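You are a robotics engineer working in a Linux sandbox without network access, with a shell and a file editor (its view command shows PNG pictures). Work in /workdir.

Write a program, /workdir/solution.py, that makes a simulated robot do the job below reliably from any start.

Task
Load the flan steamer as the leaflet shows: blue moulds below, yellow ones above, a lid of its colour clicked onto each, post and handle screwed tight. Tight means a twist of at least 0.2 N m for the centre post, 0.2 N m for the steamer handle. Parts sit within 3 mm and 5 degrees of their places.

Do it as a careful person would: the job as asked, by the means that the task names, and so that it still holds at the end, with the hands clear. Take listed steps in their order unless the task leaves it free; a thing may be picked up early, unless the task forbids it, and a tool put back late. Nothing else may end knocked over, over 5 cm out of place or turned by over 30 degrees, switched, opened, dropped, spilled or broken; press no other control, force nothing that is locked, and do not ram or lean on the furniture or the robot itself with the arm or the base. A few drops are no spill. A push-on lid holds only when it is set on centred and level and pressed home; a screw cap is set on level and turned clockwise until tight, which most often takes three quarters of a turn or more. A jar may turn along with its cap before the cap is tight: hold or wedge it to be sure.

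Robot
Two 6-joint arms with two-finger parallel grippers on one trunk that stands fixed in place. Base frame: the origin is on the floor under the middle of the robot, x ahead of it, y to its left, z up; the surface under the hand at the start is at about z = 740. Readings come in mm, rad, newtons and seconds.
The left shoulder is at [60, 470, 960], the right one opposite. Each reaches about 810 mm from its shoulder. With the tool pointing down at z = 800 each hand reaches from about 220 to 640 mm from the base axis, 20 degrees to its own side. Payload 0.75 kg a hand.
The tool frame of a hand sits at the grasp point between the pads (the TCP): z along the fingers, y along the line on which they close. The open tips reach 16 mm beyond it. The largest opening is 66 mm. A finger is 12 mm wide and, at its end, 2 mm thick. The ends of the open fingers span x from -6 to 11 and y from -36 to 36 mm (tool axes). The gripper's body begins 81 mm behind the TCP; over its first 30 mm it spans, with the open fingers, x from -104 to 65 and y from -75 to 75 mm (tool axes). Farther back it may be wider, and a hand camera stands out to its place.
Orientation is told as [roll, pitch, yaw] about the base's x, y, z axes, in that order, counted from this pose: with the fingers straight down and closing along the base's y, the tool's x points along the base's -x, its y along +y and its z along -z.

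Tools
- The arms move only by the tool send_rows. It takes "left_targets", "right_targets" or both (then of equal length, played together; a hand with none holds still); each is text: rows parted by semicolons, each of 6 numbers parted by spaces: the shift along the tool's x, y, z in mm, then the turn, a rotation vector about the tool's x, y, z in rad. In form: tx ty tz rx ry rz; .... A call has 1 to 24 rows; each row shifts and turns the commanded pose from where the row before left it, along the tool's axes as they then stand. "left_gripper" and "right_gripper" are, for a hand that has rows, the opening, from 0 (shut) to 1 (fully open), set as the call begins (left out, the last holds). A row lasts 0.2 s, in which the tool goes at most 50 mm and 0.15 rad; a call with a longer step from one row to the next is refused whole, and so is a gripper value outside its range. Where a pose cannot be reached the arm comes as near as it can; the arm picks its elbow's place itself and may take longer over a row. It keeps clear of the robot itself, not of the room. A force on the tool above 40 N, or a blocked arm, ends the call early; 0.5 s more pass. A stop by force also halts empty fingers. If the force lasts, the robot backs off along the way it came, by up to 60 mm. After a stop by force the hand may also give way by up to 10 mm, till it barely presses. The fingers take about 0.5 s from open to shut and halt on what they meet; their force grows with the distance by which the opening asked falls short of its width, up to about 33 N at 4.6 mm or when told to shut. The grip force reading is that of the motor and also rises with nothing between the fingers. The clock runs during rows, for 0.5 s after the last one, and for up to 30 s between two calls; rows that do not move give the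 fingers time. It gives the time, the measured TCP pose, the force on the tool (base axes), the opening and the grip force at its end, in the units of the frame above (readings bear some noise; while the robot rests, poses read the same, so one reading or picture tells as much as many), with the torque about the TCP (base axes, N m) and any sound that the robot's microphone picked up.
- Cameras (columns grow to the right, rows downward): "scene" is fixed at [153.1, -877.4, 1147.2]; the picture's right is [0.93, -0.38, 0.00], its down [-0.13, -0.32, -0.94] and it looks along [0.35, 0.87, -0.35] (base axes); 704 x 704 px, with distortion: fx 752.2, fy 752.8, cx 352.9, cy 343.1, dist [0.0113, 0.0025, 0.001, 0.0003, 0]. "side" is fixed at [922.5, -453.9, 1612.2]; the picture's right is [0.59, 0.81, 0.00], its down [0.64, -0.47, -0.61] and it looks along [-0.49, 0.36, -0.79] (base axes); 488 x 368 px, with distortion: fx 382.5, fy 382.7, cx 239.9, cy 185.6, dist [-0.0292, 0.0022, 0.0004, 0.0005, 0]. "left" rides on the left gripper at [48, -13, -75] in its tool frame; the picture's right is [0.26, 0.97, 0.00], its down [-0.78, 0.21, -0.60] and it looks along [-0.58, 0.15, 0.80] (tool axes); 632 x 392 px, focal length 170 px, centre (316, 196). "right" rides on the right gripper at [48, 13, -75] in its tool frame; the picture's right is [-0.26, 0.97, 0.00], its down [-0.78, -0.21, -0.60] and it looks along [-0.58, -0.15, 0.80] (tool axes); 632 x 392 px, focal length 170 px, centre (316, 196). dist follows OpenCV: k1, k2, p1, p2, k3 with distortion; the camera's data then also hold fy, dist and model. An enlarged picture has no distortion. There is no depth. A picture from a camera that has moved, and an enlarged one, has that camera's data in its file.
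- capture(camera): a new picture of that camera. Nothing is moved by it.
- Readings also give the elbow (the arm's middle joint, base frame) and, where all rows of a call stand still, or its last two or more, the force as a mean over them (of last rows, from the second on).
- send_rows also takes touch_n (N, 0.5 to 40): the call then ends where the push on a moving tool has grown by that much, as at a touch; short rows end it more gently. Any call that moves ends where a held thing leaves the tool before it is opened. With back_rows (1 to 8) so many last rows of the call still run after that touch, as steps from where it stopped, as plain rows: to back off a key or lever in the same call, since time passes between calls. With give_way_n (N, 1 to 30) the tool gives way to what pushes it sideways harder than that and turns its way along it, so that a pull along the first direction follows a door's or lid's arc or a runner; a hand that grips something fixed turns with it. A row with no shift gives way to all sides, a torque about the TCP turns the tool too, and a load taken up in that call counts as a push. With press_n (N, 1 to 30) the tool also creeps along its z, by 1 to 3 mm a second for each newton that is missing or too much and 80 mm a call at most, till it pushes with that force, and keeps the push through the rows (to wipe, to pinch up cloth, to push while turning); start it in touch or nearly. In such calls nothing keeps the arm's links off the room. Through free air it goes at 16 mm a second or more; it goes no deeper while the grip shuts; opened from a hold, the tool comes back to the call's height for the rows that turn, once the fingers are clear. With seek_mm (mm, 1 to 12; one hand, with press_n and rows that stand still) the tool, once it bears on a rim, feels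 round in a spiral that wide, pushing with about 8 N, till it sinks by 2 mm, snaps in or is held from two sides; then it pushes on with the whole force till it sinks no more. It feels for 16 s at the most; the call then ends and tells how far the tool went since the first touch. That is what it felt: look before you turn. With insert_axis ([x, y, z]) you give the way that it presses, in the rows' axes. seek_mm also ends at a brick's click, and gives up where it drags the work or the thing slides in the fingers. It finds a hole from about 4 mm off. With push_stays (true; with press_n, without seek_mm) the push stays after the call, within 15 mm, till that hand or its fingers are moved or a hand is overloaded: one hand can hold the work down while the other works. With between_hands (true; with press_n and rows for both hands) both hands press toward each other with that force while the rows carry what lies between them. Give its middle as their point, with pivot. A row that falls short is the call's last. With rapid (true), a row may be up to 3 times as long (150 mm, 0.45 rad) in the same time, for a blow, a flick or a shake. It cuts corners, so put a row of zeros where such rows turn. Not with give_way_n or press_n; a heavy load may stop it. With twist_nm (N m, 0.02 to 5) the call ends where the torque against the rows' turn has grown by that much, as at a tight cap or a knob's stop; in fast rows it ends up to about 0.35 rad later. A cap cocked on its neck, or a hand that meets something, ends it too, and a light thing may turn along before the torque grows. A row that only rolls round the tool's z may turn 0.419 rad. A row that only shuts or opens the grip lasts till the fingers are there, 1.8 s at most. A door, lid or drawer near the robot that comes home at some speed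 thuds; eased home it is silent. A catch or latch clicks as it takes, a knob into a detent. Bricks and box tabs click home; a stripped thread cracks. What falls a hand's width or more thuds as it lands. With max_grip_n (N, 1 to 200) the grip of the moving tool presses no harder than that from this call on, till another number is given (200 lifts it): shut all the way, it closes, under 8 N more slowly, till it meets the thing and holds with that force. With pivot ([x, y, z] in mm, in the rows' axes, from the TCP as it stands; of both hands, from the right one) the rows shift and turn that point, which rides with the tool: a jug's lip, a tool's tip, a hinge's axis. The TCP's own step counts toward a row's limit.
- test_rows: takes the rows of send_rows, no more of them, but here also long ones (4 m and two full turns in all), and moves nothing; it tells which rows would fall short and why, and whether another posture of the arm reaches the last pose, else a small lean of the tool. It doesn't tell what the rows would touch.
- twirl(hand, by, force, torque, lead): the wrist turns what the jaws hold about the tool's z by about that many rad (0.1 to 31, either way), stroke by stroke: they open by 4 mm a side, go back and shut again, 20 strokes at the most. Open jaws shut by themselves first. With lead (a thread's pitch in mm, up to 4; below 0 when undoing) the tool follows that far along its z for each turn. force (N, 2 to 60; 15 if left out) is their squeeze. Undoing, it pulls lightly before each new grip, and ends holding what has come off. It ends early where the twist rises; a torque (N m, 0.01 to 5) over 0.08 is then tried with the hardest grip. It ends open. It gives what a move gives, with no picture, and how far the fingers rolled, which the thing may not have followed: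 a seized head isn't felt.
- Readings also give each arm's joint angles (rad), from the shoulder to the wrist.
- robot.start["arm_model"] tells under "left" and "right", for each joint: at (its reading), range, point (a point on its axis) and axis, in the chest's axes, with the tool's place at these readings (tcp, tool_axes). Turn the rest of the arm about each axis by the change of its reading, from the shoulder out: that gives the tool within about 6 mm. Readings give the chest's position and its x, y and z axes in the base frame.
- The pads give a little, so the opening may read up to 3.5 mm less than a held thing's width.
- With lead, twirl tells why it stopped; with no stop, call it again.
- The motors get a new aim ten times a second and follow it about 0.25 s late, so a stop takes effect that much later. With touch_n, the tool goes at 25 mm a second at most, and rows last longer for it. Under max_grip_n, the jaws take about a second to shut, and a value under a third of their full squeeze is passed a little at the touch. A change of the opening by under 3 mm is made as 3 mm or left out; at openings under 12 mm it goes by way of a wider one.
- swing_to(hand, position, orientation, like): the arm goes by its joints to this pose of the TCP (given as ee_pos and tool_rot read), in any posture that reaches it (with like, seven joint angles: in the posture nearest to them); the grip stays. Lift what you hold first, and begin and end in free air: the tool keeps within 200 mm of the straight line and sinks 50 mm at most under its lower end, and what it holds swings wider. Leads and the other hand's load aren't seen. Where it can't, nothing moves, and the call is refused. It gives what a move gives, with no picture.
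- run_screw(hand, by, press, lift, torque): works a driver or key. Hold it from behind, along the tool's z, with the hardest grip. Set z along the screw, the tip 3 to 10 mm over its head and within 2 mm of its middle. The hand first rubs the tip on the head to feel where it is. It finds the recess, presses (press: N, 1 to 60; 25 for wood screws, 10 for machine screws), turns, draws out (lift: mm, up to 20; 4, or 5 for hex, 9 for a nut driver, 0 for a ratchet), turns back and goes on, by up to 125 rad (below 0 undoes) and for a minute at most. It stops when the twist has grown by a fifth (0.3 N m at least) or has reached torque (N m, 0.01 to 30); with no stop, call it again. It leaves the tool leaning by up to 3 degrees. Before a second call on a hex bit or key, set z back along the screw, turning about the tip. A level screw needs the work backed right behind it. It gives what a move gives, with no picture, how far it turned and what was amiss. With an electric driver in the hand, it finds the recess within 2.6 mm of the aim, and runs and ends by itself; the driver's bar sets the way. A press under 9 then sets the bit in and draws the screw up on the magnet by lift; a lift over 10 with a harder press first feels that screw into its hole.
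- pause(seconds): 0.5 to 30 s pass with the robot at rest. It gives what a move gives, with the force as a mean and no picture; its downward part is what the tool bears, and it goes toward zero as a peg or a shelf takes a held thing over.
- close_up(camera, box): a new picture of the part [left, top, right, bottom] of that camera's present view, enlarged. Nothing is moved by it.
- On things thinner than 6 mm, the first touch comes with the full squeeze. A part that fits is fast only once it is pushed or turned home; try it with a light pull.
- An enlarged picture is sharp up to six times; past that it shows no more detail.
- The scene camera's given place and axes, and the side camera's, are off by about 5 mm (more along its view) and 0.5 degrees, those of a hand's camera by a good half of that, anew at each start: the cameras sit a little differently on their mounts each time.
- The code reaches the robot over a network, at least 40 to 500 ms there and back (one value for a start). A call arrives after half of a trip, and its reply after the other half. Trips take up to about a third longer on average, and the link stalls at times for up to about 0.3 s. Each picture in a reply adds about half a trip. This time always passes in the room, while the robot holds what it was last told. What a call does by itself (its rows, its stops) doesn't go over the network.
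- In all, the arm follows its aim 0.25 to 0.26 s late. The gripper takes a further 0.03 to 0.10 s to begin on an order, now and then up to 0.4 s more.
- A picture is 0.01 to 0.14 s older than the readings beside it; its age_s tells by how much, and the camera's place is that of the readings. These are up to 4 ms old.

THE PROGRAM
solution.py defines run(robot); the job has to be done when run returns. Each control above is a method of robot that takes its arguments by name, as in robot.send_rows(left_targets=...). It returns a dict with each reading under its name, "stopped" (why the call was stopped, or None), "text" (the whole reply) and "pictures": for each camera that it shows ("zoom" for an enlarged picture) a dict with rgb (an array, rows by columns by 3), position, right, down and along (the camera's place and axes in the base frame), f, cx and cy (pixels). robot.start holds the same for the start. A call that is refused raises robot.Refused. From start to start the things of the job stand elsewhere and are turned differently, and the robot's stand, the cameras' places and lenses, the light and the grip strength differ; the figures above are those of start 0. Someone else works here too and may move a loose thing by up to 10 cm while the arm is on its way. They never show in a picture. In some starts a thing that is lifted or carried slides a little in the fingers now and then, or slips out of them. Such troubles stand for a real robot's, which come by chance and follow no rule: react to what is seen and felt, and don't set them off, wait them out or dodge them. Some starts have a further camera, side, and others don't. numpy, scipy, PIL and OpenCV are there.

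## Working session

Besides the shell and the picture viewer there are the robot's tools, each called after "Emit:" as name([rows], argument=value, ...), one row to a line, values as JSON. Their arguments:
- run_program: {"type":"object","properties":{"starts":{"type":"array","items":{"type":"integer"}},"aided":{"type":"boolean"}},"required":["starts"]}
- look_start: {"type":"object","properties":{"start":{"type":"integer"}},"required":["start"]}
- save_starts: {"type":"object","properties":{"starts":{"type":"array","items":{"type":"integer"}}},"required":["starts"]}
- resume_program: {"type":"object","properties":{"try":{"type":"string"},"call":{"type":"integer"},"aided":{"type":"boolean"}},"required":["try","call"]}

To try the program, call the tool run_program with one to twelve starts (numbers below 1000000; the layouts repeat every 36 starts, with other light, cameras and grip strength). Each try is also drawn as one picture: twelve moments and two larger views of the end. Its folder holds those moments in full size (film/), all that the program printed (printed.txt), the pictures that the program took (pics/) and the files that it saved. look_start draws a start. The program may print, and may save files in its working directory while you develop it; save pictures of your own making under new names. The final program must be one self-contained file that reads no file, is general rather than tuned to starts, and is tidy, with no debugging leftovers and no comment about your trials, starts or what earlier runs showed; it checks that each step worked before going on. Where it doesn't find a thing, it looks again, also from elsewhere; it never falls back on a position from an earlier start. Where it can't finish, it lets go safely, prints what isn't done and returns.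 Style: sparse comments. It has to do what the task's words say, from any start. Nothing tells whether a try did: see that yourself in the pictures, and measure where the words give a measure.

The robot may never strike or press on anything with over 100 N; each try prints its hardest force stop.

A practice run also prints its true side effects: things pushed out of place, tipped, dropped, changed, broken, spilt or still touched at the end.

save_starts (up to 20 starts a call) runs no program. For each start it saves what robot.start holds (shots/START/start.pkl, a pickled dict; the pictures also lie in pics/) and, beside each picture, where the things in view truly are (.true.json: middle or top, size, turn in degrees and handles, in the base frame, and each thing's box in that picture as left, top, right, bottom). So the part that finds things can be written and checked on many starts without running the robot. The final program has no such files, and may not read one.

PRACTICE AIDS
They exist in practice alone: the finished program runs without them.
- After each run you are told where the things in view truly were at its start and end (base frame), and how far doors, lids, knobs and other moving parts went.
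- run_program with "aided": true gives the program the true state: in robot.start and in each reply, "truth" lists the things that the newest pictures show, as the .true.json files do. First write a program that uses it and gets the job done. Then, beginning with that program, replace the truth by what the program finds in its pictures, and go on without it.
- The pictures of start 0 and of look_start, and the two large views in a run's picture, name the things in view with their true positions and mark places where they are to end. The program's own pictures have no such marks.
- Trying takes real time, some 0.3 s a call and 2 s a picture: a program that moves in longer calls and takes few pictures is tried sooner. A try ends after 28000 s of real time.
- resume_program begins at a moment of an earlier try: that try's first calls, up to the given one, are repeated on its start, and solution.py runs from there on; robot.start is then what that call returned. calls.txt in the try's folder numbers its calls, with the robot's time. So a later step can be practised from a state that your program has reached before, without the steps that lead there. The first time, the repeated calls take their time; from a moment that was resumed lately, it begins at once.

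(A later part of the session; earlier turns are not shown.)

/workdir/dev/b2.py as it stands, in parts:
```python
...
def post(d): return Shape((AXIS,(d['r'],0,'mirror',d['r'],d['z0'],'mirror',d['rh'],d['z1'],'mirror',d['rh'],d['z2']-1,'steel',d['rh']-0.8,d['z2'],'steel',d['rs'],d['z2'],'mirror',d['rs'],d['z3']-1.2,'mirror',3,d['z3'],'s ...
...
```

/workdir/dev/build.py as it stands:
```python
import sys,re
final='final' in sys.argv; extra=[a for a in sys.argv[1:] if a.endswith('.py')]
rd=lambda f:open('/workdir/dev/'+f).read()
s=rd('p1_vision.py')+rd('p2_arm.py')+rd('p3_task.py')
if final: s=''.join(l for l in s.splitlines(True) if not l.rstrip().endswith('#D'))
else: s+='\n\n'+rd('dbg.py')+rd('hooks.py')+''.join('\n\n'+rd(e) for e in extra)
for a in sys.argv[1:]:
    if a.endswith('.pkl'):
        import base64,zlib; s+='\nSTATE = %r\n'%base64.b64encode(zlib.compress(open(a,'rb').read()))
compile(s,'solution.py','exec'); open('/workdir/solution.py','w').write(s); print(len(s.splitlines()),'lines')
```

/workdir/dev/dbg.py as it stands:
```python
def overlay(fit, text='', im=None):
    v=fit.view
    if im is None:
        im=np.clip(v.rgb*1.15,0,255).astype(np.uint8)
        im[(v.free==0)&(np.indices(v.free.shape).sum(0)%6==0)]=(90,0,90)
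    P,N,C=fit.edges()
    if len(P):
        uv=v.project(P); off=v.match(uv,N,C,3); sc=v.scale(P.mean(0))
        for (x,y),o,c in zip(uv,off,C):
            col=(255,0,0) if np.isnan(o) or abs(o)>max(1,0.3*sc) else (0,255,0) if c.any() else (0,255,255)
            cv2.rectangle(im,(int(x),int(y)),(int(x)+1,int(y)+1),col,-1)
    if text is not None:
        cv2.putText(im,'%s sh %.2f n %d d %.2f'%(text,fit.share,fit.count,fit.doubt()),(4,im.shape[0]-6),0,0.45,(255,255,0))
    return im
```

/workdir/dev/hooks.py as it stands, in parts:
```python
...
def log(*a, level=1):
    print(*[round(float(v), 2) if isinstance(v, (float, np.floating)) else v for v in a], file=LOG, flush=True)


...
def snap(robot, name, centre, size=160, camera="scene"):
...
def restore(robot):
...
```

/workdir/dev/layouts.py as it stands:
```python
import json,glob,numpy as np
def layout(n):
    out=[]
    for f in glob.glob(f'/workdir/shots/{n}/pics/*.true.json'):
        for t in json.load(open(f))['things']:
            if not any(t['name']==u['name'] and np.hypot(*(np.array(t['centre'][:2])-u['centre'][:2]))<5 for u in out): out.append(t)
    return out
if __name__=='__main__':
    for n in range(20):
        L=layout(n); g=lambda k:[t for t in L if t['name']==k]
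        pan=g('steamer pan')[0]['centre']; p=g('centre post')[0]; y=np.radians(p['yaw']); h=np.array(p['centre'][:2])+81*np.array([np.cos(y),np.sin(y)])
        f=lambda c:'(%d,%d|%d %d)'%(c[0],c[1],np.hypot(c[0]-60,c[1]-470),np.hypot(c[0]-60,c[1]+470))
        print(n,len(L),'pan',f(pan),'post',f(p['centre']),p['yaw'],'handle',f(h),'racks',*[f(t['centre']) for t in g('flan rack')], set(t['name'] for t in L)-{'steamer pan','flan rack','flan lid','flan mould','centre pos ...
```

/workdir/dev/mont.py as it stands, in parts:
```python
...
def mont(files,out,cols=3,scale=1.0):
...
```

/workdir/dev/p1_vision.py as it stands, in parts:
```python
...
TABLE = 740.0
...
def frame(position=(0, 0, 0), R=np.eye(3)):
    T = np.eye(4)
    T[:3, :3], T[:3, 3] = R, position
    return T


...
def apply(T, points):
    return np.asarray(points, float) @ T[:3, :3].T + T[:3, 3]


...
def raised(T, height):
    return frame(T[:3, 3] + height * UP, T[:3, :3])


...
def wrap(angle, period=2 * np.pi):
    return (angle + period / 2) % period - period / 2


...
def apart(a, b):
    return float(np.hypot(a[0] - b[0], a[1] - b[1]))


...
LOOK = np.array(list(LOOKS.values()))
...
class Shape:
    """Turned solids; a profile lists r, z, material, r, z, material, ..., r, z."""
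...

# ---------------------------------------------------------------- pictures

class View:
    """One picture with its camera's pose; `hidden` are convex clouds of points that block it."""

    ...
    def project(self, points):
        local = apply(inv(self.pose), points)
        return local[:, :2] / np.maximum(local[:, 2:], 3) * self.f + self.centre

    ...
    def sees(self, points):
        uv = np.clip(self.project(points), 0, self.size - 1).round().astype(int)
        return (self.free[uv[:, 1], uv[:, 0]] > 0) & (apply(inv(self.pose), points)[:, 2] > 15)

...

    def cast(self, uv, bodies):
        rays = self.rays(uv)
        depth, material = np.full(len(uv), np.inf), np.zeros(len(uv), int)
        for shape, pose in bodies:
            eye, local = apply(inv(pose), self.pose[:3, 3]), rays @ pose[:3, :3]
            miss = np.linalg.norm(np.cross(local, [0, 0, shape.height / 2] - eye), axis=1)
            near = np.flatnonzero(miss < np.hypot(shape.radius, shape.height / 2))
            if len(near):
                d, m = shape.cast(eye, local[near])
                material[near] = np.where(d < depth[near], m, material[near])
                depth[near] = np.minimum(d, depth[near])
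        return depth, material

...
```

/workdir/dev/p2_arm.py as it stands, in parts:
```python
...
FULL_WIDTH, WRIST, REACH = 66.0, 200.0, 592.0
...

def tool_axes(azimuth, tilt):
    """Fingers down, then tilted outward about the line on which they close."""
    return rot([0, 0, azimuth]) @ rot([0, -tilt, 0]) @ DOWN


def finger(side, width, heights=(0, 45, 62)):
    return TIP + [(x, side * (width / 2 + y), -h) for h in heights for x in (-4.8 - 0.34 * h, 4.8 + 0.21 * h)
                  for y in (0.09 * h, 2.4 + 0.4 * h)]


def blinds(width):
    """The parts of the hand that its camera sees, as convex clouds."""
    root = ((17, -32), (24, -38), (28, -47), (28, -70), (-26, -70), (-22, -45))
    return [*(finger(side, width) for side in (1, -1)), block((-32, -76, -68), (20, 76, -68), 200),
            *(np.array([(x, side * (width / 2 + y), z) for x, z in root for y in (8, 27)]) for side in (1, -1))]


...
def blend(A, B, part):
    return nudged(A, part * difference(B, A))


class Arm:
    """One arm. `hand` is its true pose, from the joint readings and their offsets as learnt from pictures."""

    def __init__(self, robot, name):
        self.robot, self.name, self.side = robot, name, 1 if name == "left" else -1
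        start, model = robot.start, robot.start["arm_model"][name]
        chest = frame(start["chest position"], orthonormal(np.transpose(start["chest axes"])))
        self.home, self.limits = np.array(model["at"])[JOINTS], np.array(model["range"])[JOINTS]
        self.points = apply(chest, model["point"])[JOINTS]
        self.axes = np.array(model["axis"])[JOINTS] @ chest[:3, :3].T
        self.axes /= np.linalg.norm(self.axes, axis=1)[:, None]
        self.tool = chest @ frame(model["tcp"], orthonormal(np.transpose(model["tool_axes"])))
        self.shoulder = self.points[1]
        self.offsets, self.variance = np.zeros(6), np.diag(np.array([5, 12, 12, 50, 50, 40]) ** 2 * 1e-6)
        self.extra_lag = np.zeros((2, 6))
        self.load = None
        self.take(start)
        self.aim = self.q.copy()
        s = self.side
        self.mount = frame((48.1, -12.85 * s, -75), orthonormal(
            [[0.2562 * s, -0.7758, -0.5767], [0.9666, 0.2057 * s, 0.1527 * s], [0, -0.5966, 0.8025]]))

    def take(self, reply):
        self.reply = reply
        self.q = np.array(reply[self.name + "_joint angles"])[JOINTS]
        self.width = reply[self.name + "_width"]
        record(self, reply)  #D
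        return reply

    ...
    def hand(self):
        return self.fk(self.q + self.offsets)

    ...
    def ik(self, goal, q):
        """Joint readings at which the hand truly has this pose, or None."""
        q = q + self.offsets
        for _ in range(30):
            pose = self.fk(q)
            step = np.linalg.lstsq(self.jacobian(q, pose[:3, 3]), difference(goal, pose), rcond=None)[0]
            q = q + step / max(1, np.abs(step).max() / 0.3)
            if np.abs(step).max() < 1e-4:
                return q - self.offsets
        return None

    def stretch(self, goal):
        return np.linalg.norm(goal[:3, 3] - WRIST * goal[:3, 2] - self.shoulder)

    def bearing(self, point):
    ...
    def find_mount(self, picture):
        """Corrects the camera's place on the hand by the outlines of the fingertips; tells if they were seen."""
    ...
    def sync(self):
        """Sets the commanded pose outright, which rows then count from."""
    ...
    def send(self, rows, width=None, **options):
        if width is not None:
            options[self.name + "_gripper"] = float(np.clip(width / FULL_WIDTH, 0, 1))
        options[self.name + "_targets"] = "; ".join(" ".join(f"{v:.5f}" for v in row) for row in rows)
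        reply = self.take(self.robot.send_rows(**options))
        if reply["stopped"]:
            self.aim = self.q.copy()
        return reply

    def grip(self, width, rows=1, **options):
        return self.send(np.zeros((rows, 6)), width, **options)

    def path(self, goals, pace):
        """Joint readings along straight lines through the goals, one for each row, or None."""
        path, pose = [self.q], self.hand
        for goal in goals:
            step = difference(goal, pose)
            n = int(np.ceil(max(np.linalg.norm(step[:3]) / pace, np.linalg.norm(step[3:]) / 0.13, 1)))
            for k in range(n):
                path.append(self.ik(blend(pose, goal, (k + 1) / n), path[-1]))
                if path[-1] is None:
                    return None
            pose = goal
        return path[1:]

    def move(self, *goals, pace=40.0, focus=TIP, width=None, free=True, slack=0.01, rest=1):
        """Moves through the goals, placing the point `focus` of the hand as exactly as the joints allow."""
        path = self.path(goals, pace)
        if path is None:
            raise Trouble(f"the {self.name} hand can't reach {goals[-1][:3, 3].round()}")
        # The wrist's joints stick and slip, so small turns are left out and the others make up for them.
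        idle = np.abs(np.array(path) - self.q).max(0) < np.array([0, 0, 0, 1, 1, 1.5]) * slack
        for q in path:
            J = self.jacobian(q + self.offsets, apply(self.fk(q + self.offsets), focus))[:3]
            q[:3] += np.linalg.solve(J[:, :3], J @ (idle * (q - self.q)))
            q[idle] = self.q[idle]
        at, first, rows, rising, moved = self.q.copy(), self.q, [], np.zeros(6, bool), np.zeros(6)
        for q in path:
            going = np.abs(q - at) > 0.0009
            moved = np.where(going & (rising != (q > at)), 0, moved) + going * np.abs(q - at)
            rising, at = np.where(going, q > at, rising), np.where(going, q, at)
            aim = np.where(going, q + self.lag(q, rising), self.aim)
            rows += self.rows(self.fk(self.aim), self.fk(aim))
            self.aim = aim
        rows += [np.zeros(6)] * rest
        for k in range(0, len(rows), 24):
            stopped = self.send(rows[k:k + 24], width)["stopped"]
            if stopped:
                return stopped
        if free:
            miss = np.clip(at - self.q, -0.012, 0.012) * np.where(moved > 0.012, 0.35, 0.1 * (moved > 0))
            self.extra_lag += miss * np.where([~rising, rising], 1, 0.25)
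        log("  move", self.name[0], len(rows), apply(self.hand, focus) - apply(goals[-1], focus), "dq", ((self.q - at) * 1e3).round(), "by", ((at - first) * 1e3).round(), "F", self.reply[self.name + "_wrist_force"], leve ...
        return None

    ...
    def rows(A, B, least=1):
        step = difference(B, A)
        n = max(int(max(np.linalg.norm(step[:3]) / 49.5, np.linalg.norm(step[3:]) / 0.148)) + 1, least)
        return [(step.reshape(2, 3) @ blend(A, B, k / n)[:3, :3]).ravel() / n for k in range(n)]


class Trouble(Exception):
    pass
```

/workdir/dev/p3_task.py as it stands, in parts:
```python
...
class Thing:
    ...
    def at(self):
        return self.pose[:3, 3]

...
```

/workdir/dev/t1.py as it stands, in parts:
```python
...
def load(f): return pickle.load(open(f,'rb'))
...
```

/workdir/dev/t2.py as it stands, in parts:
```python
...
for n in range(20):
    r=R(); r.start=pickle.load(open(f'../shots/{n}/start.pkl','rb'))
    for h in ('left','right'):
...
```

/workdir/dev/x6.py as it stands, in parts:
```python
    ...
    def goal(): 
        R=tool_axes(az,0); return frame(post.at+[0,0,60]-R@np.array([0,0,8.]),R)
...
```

View /tmp/m.jpg

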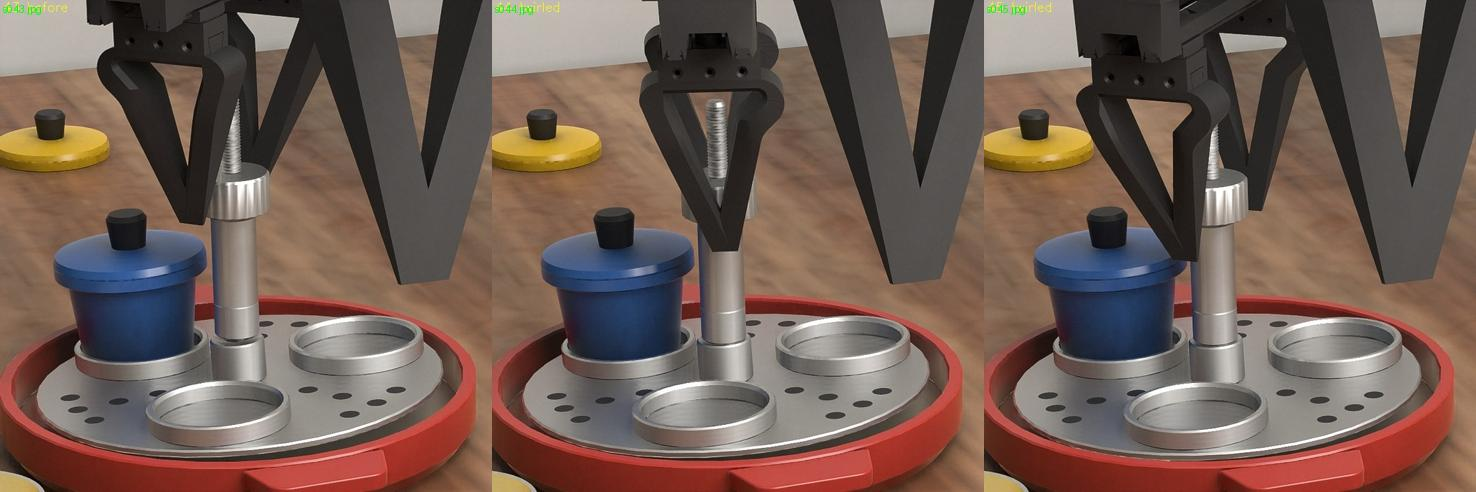

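```bash
cd /workdir/runs/016_start0; grep -A22 "TEXT 172.8" log.txt | cut -c1-200 | head -16; python - <<'E'
import pickle,numpy as np
np.set_printoptions(precision=3,suppress=True,linewidth=200)
for r in pickle.load(open('records.pkl','rb'))[-4:]: print(r[0],r[1],r[2],r[5],r[6])
E
ls film; cat printed.txt | tail -3 | cut -c1-300
```

```text
  TEXT 172.8 ['fingers rolled: 11.013', 'strokes: 8'] ['fingers rolled', 'strokes']
time: 172.8
left_ee_pos: [436.3, 85.1, 841.9]
left_tool_rot: [0.068, -0.033, 2.862]
left_wrist_force: [1.1, -1.8, 0.0]
left_mean force: [1.59, -2.15, -0.33]
left_ft_torque: [-0.05, -0.04, 0.04]
left_width: 44.6
left_gripper_force: 0.1
left_joint angles: [0.768, 0.771, 0.0, 1.112, 0.079, 1.255, -2.676]
left_elbow: [241.1, 295.0, 1134.0]
right_ee_pos: [328.8, -470.9, 1003.3]
right_tool_rot: [0.005, -0.005, 0.0]
right_wrist_force: [-0.4, -0.4, 0.9]
right_mean force: [0.1, 0.27, -0.03]
right_ft_torq off [  -0.9    1.7  -10.3   -0.5   -0.9 -151. ] [ 0.8  0.8  1.1  0.1  1.3 -2.7]
left 111.3 [ 0.77   0.782  1.061  0.072  1.299 -0.023] [1.8, -1.8, 1.6] [0.08, 0.05, -0.01]
left 112.6 [ 0.77   0.77   1.077  0.072  1.295 -0.024] [8.4, -7.5, -1.7] [0.05, 0.08, 0.04]
left 172.8 [ 0.768  0.771  1.112  0.079  1.255 -2.676] [1.1, -1.8, 0.0] [-0.05, -0.04, 0.04]
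left 239.9 [ 0.78   0.78   1.094  0.063  1.264 -3.06 ] [-1.0, 1.3, 0.6] [0.0, -0.07, 0.08]
00_65s.png
01_70s.png
02_75s.png
03_80s.png
04_86s.png
05_91s.png
06_97s.png
07_102s.png
08_108s.png
09_173s.png
10_240s.png
11_240s.png
```

```bash
cd /workdir/dev; cat > x7.py <<'E'
def tr(job,name,c,size=200):
    r=snap(job.robot,name,c,size)
    log([(t['name'][-4:],t['centre'],t['yaw'],t['tilt'],t['foot_top_z'][0]) for t in r.get('truth',[]) if apart(t['centre'],job.pan.at)<20])
def roll(L,angle,pace=0.41,rest=0,**o):
    n=int(np.ceil(abs(angle)/pace)); L.aim=L.aim.copy(); L.aim[5]-=angle
    r=L.send([np.r_[0,0,0,0,0,angle/n]]*n+[np.zeros(6)]*rest,**o)
    log('roll',angle,'t',r['time'],'q6 %.3f lag %.3f'%(L.q[5],L.q[5]-L.aim[5]),r['left_ft_torque'],r['left_wrist_force'],'z',L.hand[:3,3],'w',L.width,r['stopped'])
    return r
def run(robot):
    job=restore(robot); robot=job.robot; L=job.left; post=job.stack[-1]; L.sync()
    L.move(raised(L.hand,-3))
    for k in range(6):
        roll(L,L.q[5]-2.8,width=42); L.grip(0,2)
        r=roll(L,5.6,twist_nm=0.15); tr(job,'stroke',post.at+[0,0,30])
        if r['stopped']: break
        L.grip(42,1)
    L.grip(42,1); L.sync(); roll(L,L.q[5]-1.0,width=42); L.grip(0,2)
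    for k in range(16):
        r=roll(L,0.04,rest=1)
        if k%4==3 or abs(r['left_ft_torque'][2])>0.6: tr(job,'step',post.at+[0,0,30])
        if abs(r['left_ft_torque'][2])>0.6: break
    L.grip(42,2); tr(job,'open',post.at+[0,0,30])
E
python build.py xlib.py x7.py ../runs/015_start0/state76.pkl
```

```text
944 lines
```

Emit:
resume_program(try="016_start0", call=136, aided=true)

```text
start 0: the program ran to its end; ended at 174 s after 45 calls; force stops 0; side effects: none; picture: runs/017_start0/film.png
truly, at the start (base frame, mm): steamer pan middle [440.0, 80.0, 764.0], turned -90.0 degrees; flan rack middle [510.0, 324.0, 750.0], turned -89.0 degrees; flan mould middle [306.0, 184.0, 762.0], turned -89.0 degrees; flan mould middle [312.0, -145.0, 762.0], turned -89.0 degrees; flan mould middle [359.0, 421.0, 762.0], turned -58.0 degrees; flan rack middle [512.0, -170.0, 750.0], turned -5.0 degrees; flan mould middle [301.0, -53.0, 762.0], turned -88.0 degrees; flan mould middle [301.0, 326.0, 762.0], turned -92.0 degrees; flan mould middle [300.0, -240.0, 762.0], turned -73.0 degrees; flan lid middle [316.0, -363.0, 752.0], turned 139.0 degrees; flan lid middle [578.0, 483.0, 752.0], turned -174.0 degrees; flan lid middle [587.0, -368.0, 752.0], turned -104.0 degrees; centre post middle [626.0, 94.0, 803.0], turned -98.0 degrees; flan lid middle [342.0, 598.0, 752.0], turned -42.0 degrees; flan lid middle [460.0, -343.0, 752.0], turned -107.0 degrees; flan lid middle [462.0, 497.0, 752.0], turned -25.0 degrees
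truly, at the end (base frame, mm): steamer pan middle [440.0, 80.0, 764.0], turned -90.0 degrees; flan rack middle [441.0, 79.0, 768.0], turned -86.0 degrees; flan mould middle [410.0, 122.0, 783.0], turned -80.0 degrees; flan mould middle [312.0, -145.0, 762.0], turned -89.0 degrees; flan mould middle [359.0, 421.0, 762.0], turned -58.0 degrees; flan rack middle [512.0, -170.0, 750.0], turned -5.0 degrees; flan mould middle [301.0, -53.0, 762.0], turned -88.0 degrees; flan mould middle [301.0, 326.0, 762.0], turned -92.0 degrees; flan mould middle [300.0, -240.0, 762.0], turned -73.0 degrees; flan lid middle [316.0, -363.0, 752.0], turned 139.0 degrees; flan lid middle [410.0, 122.0, 813.0], turned 140.0 degrees; flan lid middle [587.0, -368.0, 752.0], turned -104.0 degrees; centre post middle [440.0, 80.0, 827.0], turned -134.0 degrees; flan lid middle [342.0, 598.0, 752.0], turned -42.0 degrees; flan lid middle [460.0, -343.0, 752.0], turned -107.0 degrees; flan lid middle [462.0, 497.0, 752.0], turned -25.0 degrees
```

```bash
cd /workdir/runs/017_start0; cat log.txt | cut -c1-230 | grep -v "move l\|slid\|^left_\|^right_" | head -60
```

```text
roll -2.82 t 117.6 q6 2.782 lag -0.016 [0.04, 0.04, -0.03] [0.2, 1.0, 0.2] z [448.9  91.2 848.3] w 41.6 None
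roll 5.6 t 123.0 q6 -2.789 lag 0.013 [-0.01, 0.13, 0.11] [-2.0, 1.0, 0.2] z [449.   91.4 847.7] w 28.9 None
[(' pan', [440.0, 80.0, 764.0], -90.0, 0, 740.0), ('rack', [440.0, 79.0, 769.0], -86.0, 3, 753.0), ('post', [440.0, 80.0, 830.0], -67.0, 0, 781.0)]
roll -5.6 t 127.5 q6 2.786 lag -0.010 [-0.01, 0.03, -0.05] [-3.2, 3.8, -0.4] z [447.7  92.4 846.6] w 41.8 None
roll 5.6 t 134.7 q6 -2.793 lag 0.011 [0.21, 0.05, 0.06] [-1.2, 0.7, -0.3] z [448.5  91.8 846.1] w 28.5 None
[(' pan', [440.0, 80.0, 764.0], -90.0, 0, 740.0), ('rack', [440.0, 79.0, 769.0], -86.0, 3, 754.0), ('post', [440.0, 80.0, 829.0], -28.0, 0, 780.0)]
roll -5.6 t 139.2 q6 2.780 lag -0.017 [-0.03, -0.09, -0.05] [-3.7, 2.9, 0.1] z [448.5  91.6 847.2] w 41.4 None
roll 5.6 t 145.9 q6 -2.794 lag 0.009 [-0.05, 0.0, 0.12] [-1.5, 1.8, -0.7] z [448.4  92.  845.6] w 28.5 None
[(' pan', [440.0, 80.0, 764.0], -90.0, 0, 740.0), ('rack', [441.0, 79.0, 768.0], -86.0, 1, 757.0), ('post', [440.0, 80.0, 828.0], 12.0, 0, 778.0)]
roll -5.6 t 150.5 q6 2.784 lag -0.013 [0.07, 0.09, -0.03] [0.8, 0.3, -0.5] z [448.8  91.6 846.1] w 41.4 None
  TEXT 155.0 ['stopped in row 8 (left hand): the torque grew by the amount asked; the commanded pose is now the measured one'] ['stopped in row 8 (left hand)']
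roll 5.6 t 155.0 q6 0.365 lag 0.000 [-0.1, -0.24, -0.33] [-2.5, 0.9, 0.3] z [448.4  91.9 845.6] w 28.7 stopped in row 8 (left hand): the torque grew by the amount asked; the commanded pose is now the measured one
[(' pan', [440.0, 80.0, 764.0], -90.0, 0, 740.0), ('rack', [441.0, 79.0, 768.0], -86.0, 0, 758.0), ('post', [440.0, 80.0, 827.0], -124.0, 0, 778.0)]
roll -0.61 t 158.0 q6 0.986 lag -0.012 [0.07, 0.01, -0.08] [1.1, -1.2, -1.0] z [448.8  91.5 845.6] w 41.4 None
roll 0.04 t 160.2 q6 0.969 lag 0.011 [0.33, 0.03, 0.37] [2.3, -3.2, -0.5] z [448.4  92.3 845. ] w 28.7 None
roll 0.04 t 161.2 q6 0.937 lag 0.019 [-0.09, -0.11, 0.47] [-1.5, -1.3, 0.8] z [449.   92.3 846.1] w 28.7 None
roll 0.04 t 162.2 q6 0.901 lag 0.023 [-0.02, 0.02, 0.5] [-2.6, 1.3, 0.3] z [448.9  92.4 846.1] w 28.9 None
roll 0.04 t 163.2 q6 0.859 lag 0.021 [0.08, 0.21, 0.44] [4.3, -6.2, 2.1] z [448.8  92.5 845.8] w 28.9 None
[(' pan', [440.0, 80.0, 764.0], -90.0, 0, 740.0), ('rack', [441.0, 79.0, 768.0], -86.0, 0, 758.0), ('post', [440.0, 80.0, 827.0], -129.0, 0, 778.0)]
roll 0.04 t 164.3 q6 0.820 lag 0.022 [-0.03, -0.01, 0.44] [-3.0, 1.3, 0.0] z [449.1  92.7 845.8] w 28.7 None
roll 0.04 t 165.3 q6 0.782 lag 0.024 [-0.06, -0.07, 0.41] [-5.5, 2.4, 0.2] z [448.5  91.7 846.1] w 28.7 None
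roll 0.04 t 166.3 q6 0.733 lag 0.015 [-0.02, 0.08, 0.3] [-2.4, 1.4, -0.5] z [448.6  92.1 846.1] w 28.7 None
roll 0.04 t 167.3 q6 0.695 lag 0.017 [-0.08, -0.04, 0.34] [-3.3, 2.6, -0.3] z [448.9  92.4 846.1] w 28.7 None
[(' pan', [440.0, 80.0, 764.0], -90.0, 0, 740.0), ('rack', [441.0, 79.0, 768.0], -86.0, 0, 758.0), ('post', [440.0, 80.0, 827.0], -130.0, 0, 778.0)]
roll 0.04 t 168.4 q6 0.660 lag 0.022 [0.06, 0.22, 0.39] [4.2, -4.3, 0.3] z [449.   92.2 846.1] w 28.5 None
roll 0.04 t 169.4 q6 0.618 lag 0.020 [-0.02, -0.03, 0.49] [-4.4, 1.8, 0.2] z [449.3  92.5 846.1] w 28.5 None
roll 0.04 t 170.4 q6 0.586 lag 0.028 [-0.04, -0.04, 0.53] [-4.1, 2.2, -0.6] z [448.4  91.9 846.1] w 28.5 None
roll 0.04 t 171.4 q6 0.545 lag 0.027 [0.05, 0.05, 0.53] [1.1, -2.8, 0.6] z [449.   92.8 845. ] w 28.7 None
[(' pan', [440.0, 80.0, 764.0], -90.0, 0, 740.0), ('rack', [441.0, 79.0, 768.0], -86.0, 0, 758.0), ('post', [440.0, 80.0, 827.0], -133.0, 0, 778.0)]
roll 0.04 t 172.6 q6 0.503 lag 0.025 [0.02, -0.06, 0.61] [-3.5, 1.2, -0.2] z [449.   92.8 845. ] w 28.7 None
[(' pan', [440.0, 80.0, 764.0], -90.0, 0, 740.0), ('rack', [441.0, 79.0, 768.0], -86.0, 0, 758.0), ('post', [440.0, 80.0, 827.0], -134.0, 0, 778.0)]
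[(' pan', [440.0, 80.0, 764.0], -90.0, 0, 740.0), ('rack', [441.0, 79.0, 768.0], -86.0, 0, 758.0), ('post', [440.0, 80.0, 827.0], -134.0, 0, 778.0)]
```

```bash
cd /workdir/dev; python - <<'E'
import pickle,numpy as np
np.set_printoptions(precision=2,suppress=True,linewidth=200)
s=pickle.load(open('../shots/0/start.pkl','rb'))
for n in ('left','right'):
    m=s['arm_model'][n]; print(np.array(m['range']).tolist()); print(np.array(m['at'])); print(np.array(m['axis']).tolist())
print(np.array(s['arm_model']['left']['point']))
from layouts import layout
P=np.array([t['centre'] for n in range(20) for t in layout(n)]); print(P.min(0),P.max(0))
print([ (round(p[0]),round(p[1])) for p in P if p[0]>680])
print([ (round(p[0]),round(p[1])) for p in P if p[1]<-400])
print({(t['yaw']) for n in range(20) for t in layout(n) if t['name']=='steamer pan'})
E
cat t1.py | head -30; cat mont.py
```

```text
[[-3.05433, 3.05433], [-1.81514, 1.22173], [0.0, 0.0], [0.03491, 3.10669], [-3.05433, 3.05433], [-1.8326, 2.19911], [-3.05433, 3.05433]]
[0.89 0.22 0.   1.44 0.   1.5  0.89]
[[0.0, 0.0, -1.0], [0.7783, 0.6279, 0.0], [0.0, 0.0, 0.0], [0.7783, 0.6279, 0.0], [-0.6251, 0.7749, 0.0942], [0.7783, 0.6279, -0.001], [0.0153, -0.0173, 0.9997]]
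[[-3.05433, 3.05433], [-1.81514, 1.22173], [0.0, 0.0], [0.03491, 3.10669], [-3.05433, 3.05433], [-1.8326, 2.19911], [-3.05433, 3.05433]]
[0.92 0.33 0.   1.21 0.   1.62 0.91]
[[0.0, 0.0, 1.0], [-0.793, 0.6092, 0.0], [0.0, 0.0, 0.0], [-0.793, 0.6092, 0.0], [0.609, 0.7928, 0.0266], [-0.7931, 0.6091, 0.001], [-0.0134, -0.0158, -0.9998]]
[[ 60.  470.  -48. ]
 [ 60.  470.    0. ]
 [ 60.  470.    0. ]
 [138.3 373.  279.3]
 [263.3 218.  260.5]
 [325.8 140.5 251.1]
 [324.2 142.3 146.3]]
[ 287. -459.  750.] [770. 689. 803.]
[(706, -203), (711, 480), (747, -294), (686, -187), (770, 425), (687, 504), (714, -371), (688, -328), (735, 406), (691, 507), (704, -326), (685, -459), (700, -207), (707, 575), (748, 470), (740, 321), (698, 359), (704, 366), (697, 459)]
[(600, -406), (550, -404), (394, -414), (685, -459), (541, -450), (317, -419), (518, -418), (462, -423), (307, -413)]
{-90.0}
exec(open('p1_vision.py').read()); exec(open('dbg.py').read())
import pickle,time
from mont import mont
np.set_printoptions(linewidth=200,suppress=True,precision=2)
def load(f): return pickle.load(open(f,'rb'))
def camT(p): return frame(p['position'],orthonormal(np.c_[p['right'],p['down'],p['along']]))
def handview(f,err=(3.5,-1.6,-1.2)):
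    p=load(f); T=camT(p); c=T[:3,3]+T[:3,:3]@[0,-5,90]; R=rot(np.array(err)*DEG)
    return View(p,frame(c+[7,-2,-7],R)@frame(-c)@T)
def sceneview(n):
    p=load(f'../runs/002_start0/{n}.pkl'); T=camT(p); T[:3,3]+=[1.7,-4.6,0.4]; return View(p,T)
H=lambda n,r='004': handview(f'../runs/{r}_start0/{n}.pkl')
CASES=[('pan',sceneview('z_pan'),PAN,(440,80,740),0),('mould',sceneview('z_mould'),MOULDS['yellow'],(300,-240,740),0),('lid',sceneview('z_lid'),LIDS['blue'],(316,-363,740),0),
 ('post',sceneview('z_post'),POST,(626,94,754),0),('handle',sceneview('z_post'),HANDLE,(614,12,754),0),('rack',sceneview('z_rack'),RACK,(512,-170,740),85*DEG),
 ('pan',H('pan_hi_z0'),PAN,(440,80,740),0),('pan',H('pan_t'),PAN,(440,80,740),0),('mould',H('mould_z0'),MOULDS['blue'],(306,184,740),0),('mould',H('mould_t_z0'),MOULDS['blue'],(306,184,740),0),
 ('lid',H('lid_z0'),LIDS['yellow'],(462,497,740),0),('lid',H('lid_t_z0'),LIDS['yellow'],(462,497,740),0),('rack',H('rack_mid_z0'),RACK,(510,324,740),0),('post',H('post_z0'),POST,(626,94,754),0),('handle',H('post_z0'),HANDLE,(614,12,754),0)]
if __name__=='__main__':
    ims=[]
    for n,v,sh,p,y in CASES:
        t=time.time(); sc=v.f>1000
        f=Fit(v,upright(p,y),alone(sh),spread=(10,0.3 if sc else 5,0.002 if sc else 0.04,0.03),search=25); dt=time.time()-t
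        print(n,f.pose[:3,3],rotvec(f.pose[:3,:3])/DEG,round(f.share,2),f.count,round(dt,2)); ims.append(overlay(f,n))
    mont([cv2.resize(i,(632,632)) for i in ims[:6]],'/tmp/a.png',3); mont(ims[6:],'/tmp/b.png',3)
import sys
from PIL import Image, ImageDraw
def mont(files,out,cols=3,scale=1.0):
    ims=[Image.open(f).convert('RGB') if isinstance(f,str) else Image.fromarray(f) for f in files]
    ims=[i.resize((int(i.width*scale),int(i.height*scale))) for i in ims]
    w=max(i.width for i in ims); h=max(i.height for i in ims)
    rows=(len(ims)+cols-1)//cols
    W=Image.new('RGB',(w*cols,h*rows))
    for k,(i,f) in enumerate(zip(ims,files)):
        if isinstance(f,str): ImageDraw.Draw(i).text((3,3),f.split('/')[-1],fill=(0,255,0))
        W.paste(i,((k%cols)*w,(k//cols)*h))
    W.save(out)
if __name__=='__main__':
    mont(sys.argv[4:],sys.argv[1],int(sys.argv[2]),float(sys.argv[3]))
```

```bash
cd /workdir/dev; cp p3_task.py old_p3.py; python - <<'E'
s=open('p2_arm.py').read()
def rep(a,b):
    global s
    assert s.count(a)==1,a
    s=s.replace(a,b)
rep('''class Trouble(Exception):
    pass''','')
s=s.rstrip()+'\n'
rep('''def tool_axes(azimuth, tilt):''','''class Trouble(Exception):
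    """A step went wrong and has to be taken again."""


def tool_axes(azimuth, tilt):''')
rep('''def finger(side''','''def azimuth_of(hand):
    return np.arctan2(-hand[0, 1], hand[1, 1])


def finger(side''')
rep('''        self.load = None
''','''        self.load, self.snapped = None, False
''')
rep('''        self.width = reply[self.name + "_width"]
''','''        self.width = reply[self.name + "_width"]
        self.snapped |= any(sound in str(reply.get("heard")) for sound in ("snap", "click"))
''')
rep('''    def stretch(self, goal):
        return np.linalg.norm(goal[:3, 3] - WRIST * goal[:3, 2] - self.shoulder)
''','''    def allows(self, q, margin):
        return q is not None and q[4] > 0.1 + margin and (np.abs(q - self.limits.mean(1))
                                                          < np.ptp(self.limits, axis=1) / 2 - margin).all()

    def stretch(self, goal):
        return np.linalg.norm(goal[:3, 3] - WRIST * goal[:3, 2] - self.shoulder)

    def reaches(self, goal):
        if self.stretch(goal) > REACH:
            return False
        bearing = self.bearing(goal[:3, 3] - WRIST * goal[:3, 2])
        guess = np.array([-self.side * bearing, 0.5, 1.3, 0, 1.2, self.side * wrap(azimuth_of(goal) - bearing)])
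        return self.allows(self.ik(goal, guess), 0.14)

    def shift(self, by):
        self.points, self.shoulder, self.tool = self.points + by, self.shoulder + by, frame(by) @ self.tool
''')
rep('''        if reply["stopped"]:
            self.aim = self.q.copy()
        return reply
''','''        if reply["stopped"]:
            self.aim = self.q.copy()
        if self.load and self.width < 0.6 * self.load.kind.width:
            raise Trouble(f"the {self.load.kind.name} slipped out of the fingers")
        if reply["stopped"] and "torque" not in str(reply["stopped"]):
            raise Trouble(f"the {self.name} hand was stopped: {reply['stopped']}")
        return reply
''')
rep('''            n = int(np.ceil(max(np.linalg.norm(step[:3]) / pace, np.linalg.norm(step[3:]) / 0.13, 1)))
            for k in range(n):
                path.append(self.ik(blend(pose, goal, (k + 1) / n), path[-1]))
                if path[-1] is None:
                    return None
''','''            n = int(np.ceil(max(np.linalg.norm(step[:3]) / pace, np.linalg.norm(step[3:]) / 0.14, 1)))
            for k in range(n):
                path.append(self.ik(blend(pose, goal, (k + 1) / n), path[-1]))
                if not self.allows(path[-1], 0.01):
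                    return None
''')
rep("free=True, slack=0.01, rest=1):","free=True, rest=1, **options):")
rep("< np.array([0, 0, 0, 1, 1, 1.5]) * slack","< [0, 0, 0, 0.01, 0.01, 0.015]")
rep('''            stopped = self.send(rows[k:k + 24], width)["stopped"]
            if stopped:
                return stopped
''','''            if self.send(rows[k:k + 24], width, **options)["stopped"]:
                return
''')
rep('''        return None

    def push(''','''
    def roll(self, angle, width=None, **options):
        """Turns the last joint alone; clockwise from above for a hand that points down."""
        n = int(abs(angle) / 0.41) + 1
        self.aim = self.aim - [0, 0, 0, 0, 0, self.side * angle]
        self.send([[0, 0, 0, 0, 0, angle / n]] * n + [np.zeros(6)], width, **options)

    def push(''')
open('p2_arm.py','w').write(s)

s=open('p1_vision.py').read()
rep('''

# ---------------------------------------------------------------- pictures
''','''STAND = Shape(*[((x, 0), (30, 0, "table", 30, 14, "table", 4, 14, "mirror", 4, 28, "steel", 0, 28)) for x in (0, 81)])


# ---------------------------------------------------------------- pictures

WORK_AREA = np.array([[255, -520], [820, 760]])
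HUES = {"red": lambda red, blue, light: red > 0.65,
        "blue": lambda red, blue, light: blue - red > 0.25,
        "yellow": lambda red, blue, light: (red < 0.5) & (blue < -0.65) | (red < 0.2) & (blue < -0.3),
        "grey": lambda red, blue, light: (np.abs(red - blue) < 0.3) & (light > -0.45),
        "dark": lambda red, blue, light: (np.abs(red - blue) < 0.4) & (light < -0.4),
        "pine": lambda red, blue, light: (red - blue > 0.35) & (red < 0.33) & (light > 0.15)}
''')
rep('''    def cast(self, uv, bodies):
''','''    def sample(self, image, points):
        uv = np.clip(self.project(points), 0, self.size - 1).round().astype(int)
        return image[uv[:, 1], uv[:, 0]] * self.sees(points)

    def tinted(self, hue):
        """Which pixels have this hue, with the table's wood as the measure of light and colour cast."""
        points = np.c_[np.mgrid[280:680:12, -440:640:12].reshape(2, -1).T, np.full(34 * 90, TABLE)]
        uv = self.project(points[self.sees(points)]).round().astype(int)
        wood = self.look[uv[:, 1], uv[:, 0]]
        wood = wood[np.abs(wood[:, :2] - LOOK[0, :2]).max(1) < 0.25]
        cast = np.median(wood, axis=0) - LOOK[0] if len(wood) > 20 else [0, 0, np.median(self.look[..., 2])]
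        return HUES[hue](*np.moveaxis(self.look - cast, 2, 0))

    def blobs(self, hue, radius, height, known):
        """Points at this height behind which lies a patch of the hue, other than the known clouds; best first."""
        mask = self.tinted(hue).astype(np.float32)
        for cloud in known:
            if self.sees(cloud).any():
                cv2.fillConvexPoly(mask, cv2.convexHull(self.project(cloud).astype(np.int32)), 0)
        (x0, y0), (x1, y1) = WORK_AREA + [[-120], [120]]
        cells = np.mgrid[x0:x1:3, y0:y1:3]
        points = np.c_[cells.reshape(2, -1).T, np.full(cells[0].size, height)]
        plan = self.sample(mask, points).reshape(cells[0].shape).astype(np.float32)
        score = cv2.GaussianBlur(plan, (0, 0), radius / 4.5) - cv2.GaussianBlur(plan, (0, 0), radius / 2)
        peaks = (score >= cv2.dilate(score, np.ones((int(radius / 2) | 1,) * 2, np.uint8))) & (score > 0.035)
        points = points[peaks.ravel()][np.argsort(-score[peaks])]
        return points[((points[:, :2] > WORK_AREA[0]) & (points[:, :2] < WORK_AREA[1])).all(1)]

    def cast(self, uv, bodies):
''')
open('p1_vision.py','w').write(s)
E
cat > t3.py <<'E'
exec(open('p1_vision.py').read()); exec(open('p2_arm.py').read()); exec(open('dbg.py').read())
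import pickle,time,sys
from mont import mont
from layouts import layout
log=record=lambda *a,**k:None
class R: pass
ims=[]
for n,name in [(0,'left'),(1,'right'),(5,'left'),(9,'left'),(12,'right'),(14,'left'),(18,'left'),(7,'right'),(3,'left')]:
    r=R(); r.start=pickle.load(open(f'../shots/{n}/start.pkl','rb')); a=Arm(r,name); p=r.start['pictures'][name]; a.find_mount(p)
    v=View(p,a.hand@a.mount,[apply(a.hand,c) for c in blinds(a.width)]); im=(v.rgb*0.6).astype(np.uint8); t=time.time()
    for hue,rad,h,col in (('pine',30,754,(255,128,0)),('grey',80,745,(255,255,255)),('red',125,760,(255,0,0)),('blue',30,760,(0,80,255)),('yellow',30,760,(255,255,0)),('dark',18,817,(0,255,0))):
        im[v.tinted(hue)&(v.free>0)]=np.array(col)*0.7
    for hue,rad,h,col in (('grey',80,745,(255,255,255)),('red',125,760,(255,0,0)),('blue',30,760,(0,80,255)),('yellow',30,760,(255,255,0)),('dark',18,817,(0,255,0))):
        b=v.blobs(hue,rad,h,[])
        for k,(x,y) in enumerate(v.project(b)[:8] if len(b) else []): cv2.putText(im,str(k),(int(x)-4,int(y)+4),0,0.5,(0,0,0),3); cv2.putText(im,str(k),(int(x)-4,int(y)+4),0,0.5,col,1)
    ims.append(im)
print(time.time()-t); mont(ims,'/tmp/m.png',3,0.9)
E
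python t3.py
```

```text
0.15228033065795898
```

View /tmp/m.png

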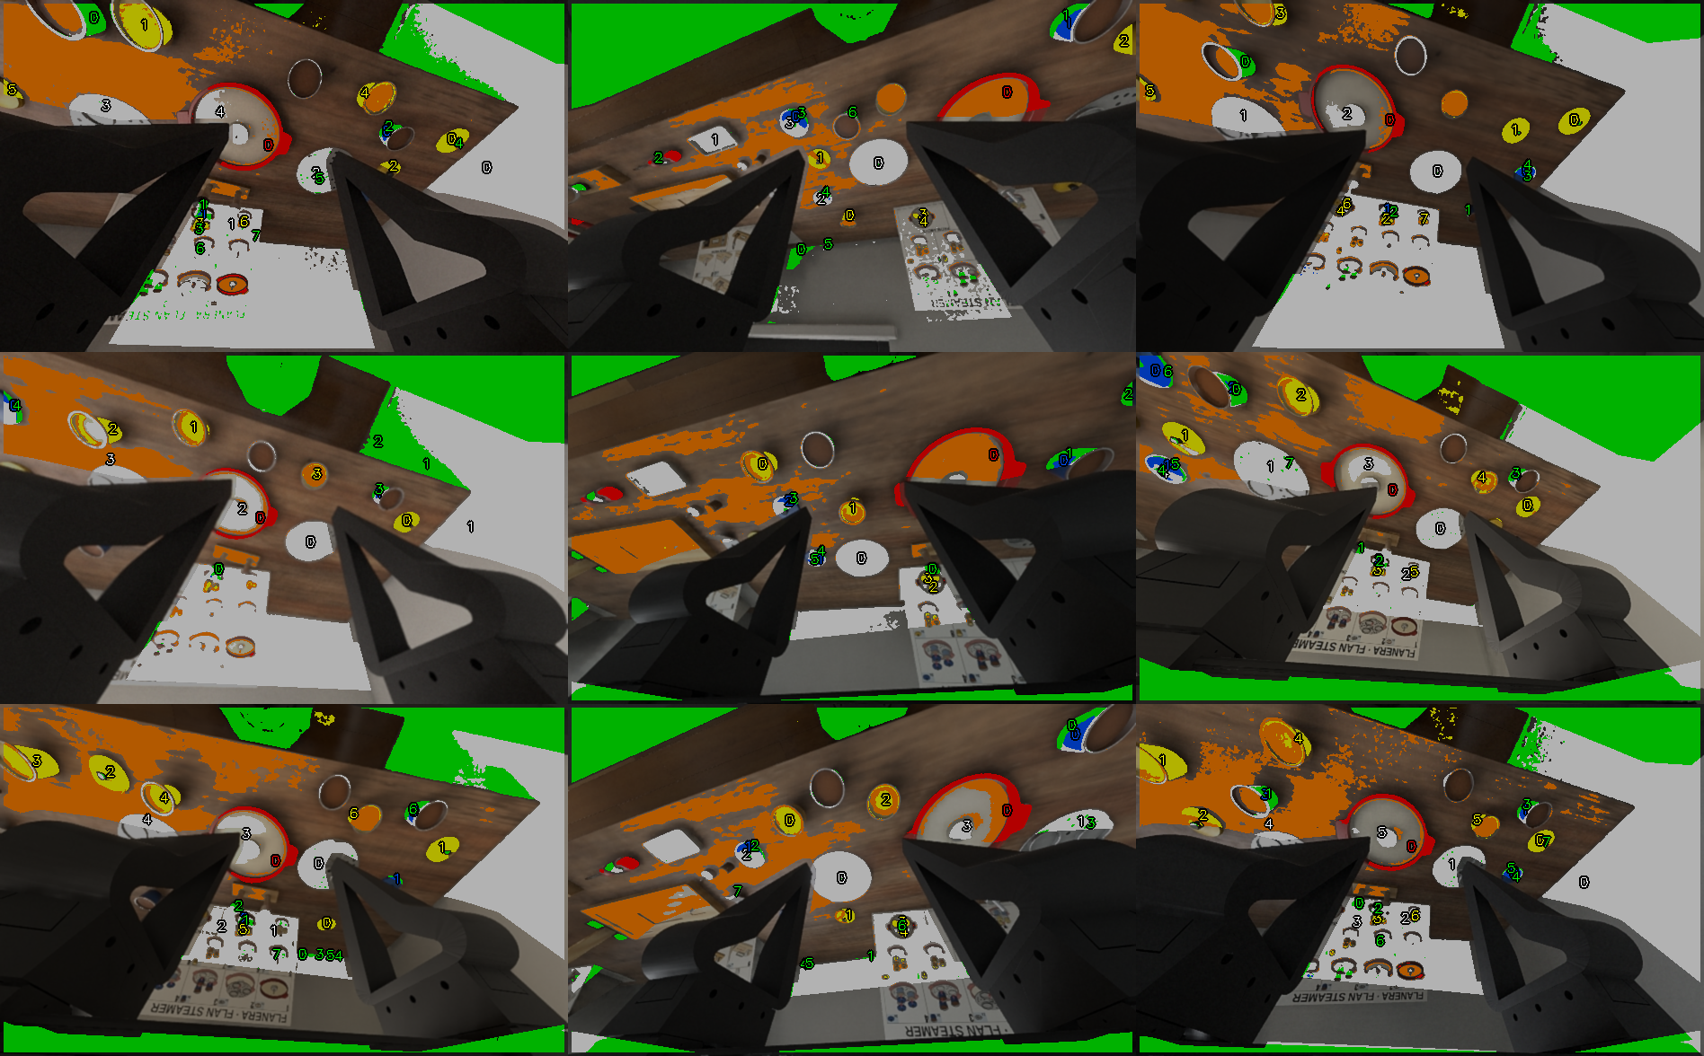

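```bash
cd /workdir/dev; cat > t4.py <<'E'
exec(open('p1_vision.py').read()); exec(open('p2_arm.py').read())
import pickle
log=record=lambda *a,**k:None
class R: pass
HUES['all']=lambda r,b,l:np.dstack([r,b,l])
P=[];C=[]
for n in range(20):
  for name in ('left','right'):
    r=R(); r.start=pickle.load(open(f'../shots/{n}/start.pkl','rb')); a=Arm(r,name); p=r.start['pictures'][name]
    v=View(p,a.hand@a.mount,[apply(a.hand,c) for c in blinds(a.width)]); L=v.tinted('all')
    pts=np.c_[np.mgrid[280:640:2,-400:600:2].reshape(2,-1).T,np.full(180*500,760)]; uv=v.project(pts[v.sees(pts)]).round().astype(int); uv=np.unique(uv,axis=0)
    g=np.hypot(*np.gradient(L[...,0]))+np.hypot(*np.gradient(L[...,1]))
    uv=uv[g[uv[:,1],uv[:,0]]<0.06]
    P.append(L[uv[:,1],uv[:,0]]); C.append(v.rgb[uv[:,1],uv[:,0]])
P=np.concatenate(P);C=np.concatenate(C)
ims=[]
for j,(lo,hi) in ((1,(-1.8,1.0)),(2,(-1.6,1.2))):
    x=((P[:,0] if j==1 else P[:,0]-P[:,1])+1.2)*250 ; y=(hi-P[:,j])*250
    im=np.full((700,750,3),0,np.float32); cnt=np.zeros((700,750)); ok=(x>=0)&(x<750)&(y>=0)&(y<700); xi=(x[ok]//3*3).astype(int); yi=(y[ok]//3*3).astype(int)
    np.add.at(im,(yi,xi),C[ok]); np.add.at(cnt,(yi,xi),1); im=im/np.maximum(cnt,1)[...,None]*(cnt>=2)[...,None]; im=cv2.dilate(im,np.ones((3,3))).astype(np.uint8)
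    for t in np.arange(-2,2,0.2):
        X=int((t+1.2)*250); Y=int((hi-t)*250); im[::4,min(max(X,0),749)]=(0,255,0); im[min(max(Y,0),699),::4]=(0,255,0)
        cv2.putText(im,'%.1f'%t,(X,695),0,0.4,(255,255,255)); cv2.putText(im,'%.1f'%t,(0,Y),0,0.4,(255,255,255))
    ims.append(im)
cv2.imwrite('/tmp/m.png',np.hstack(ims)[...,::-1])
E
python t4.py
```

```text
(no output)
```

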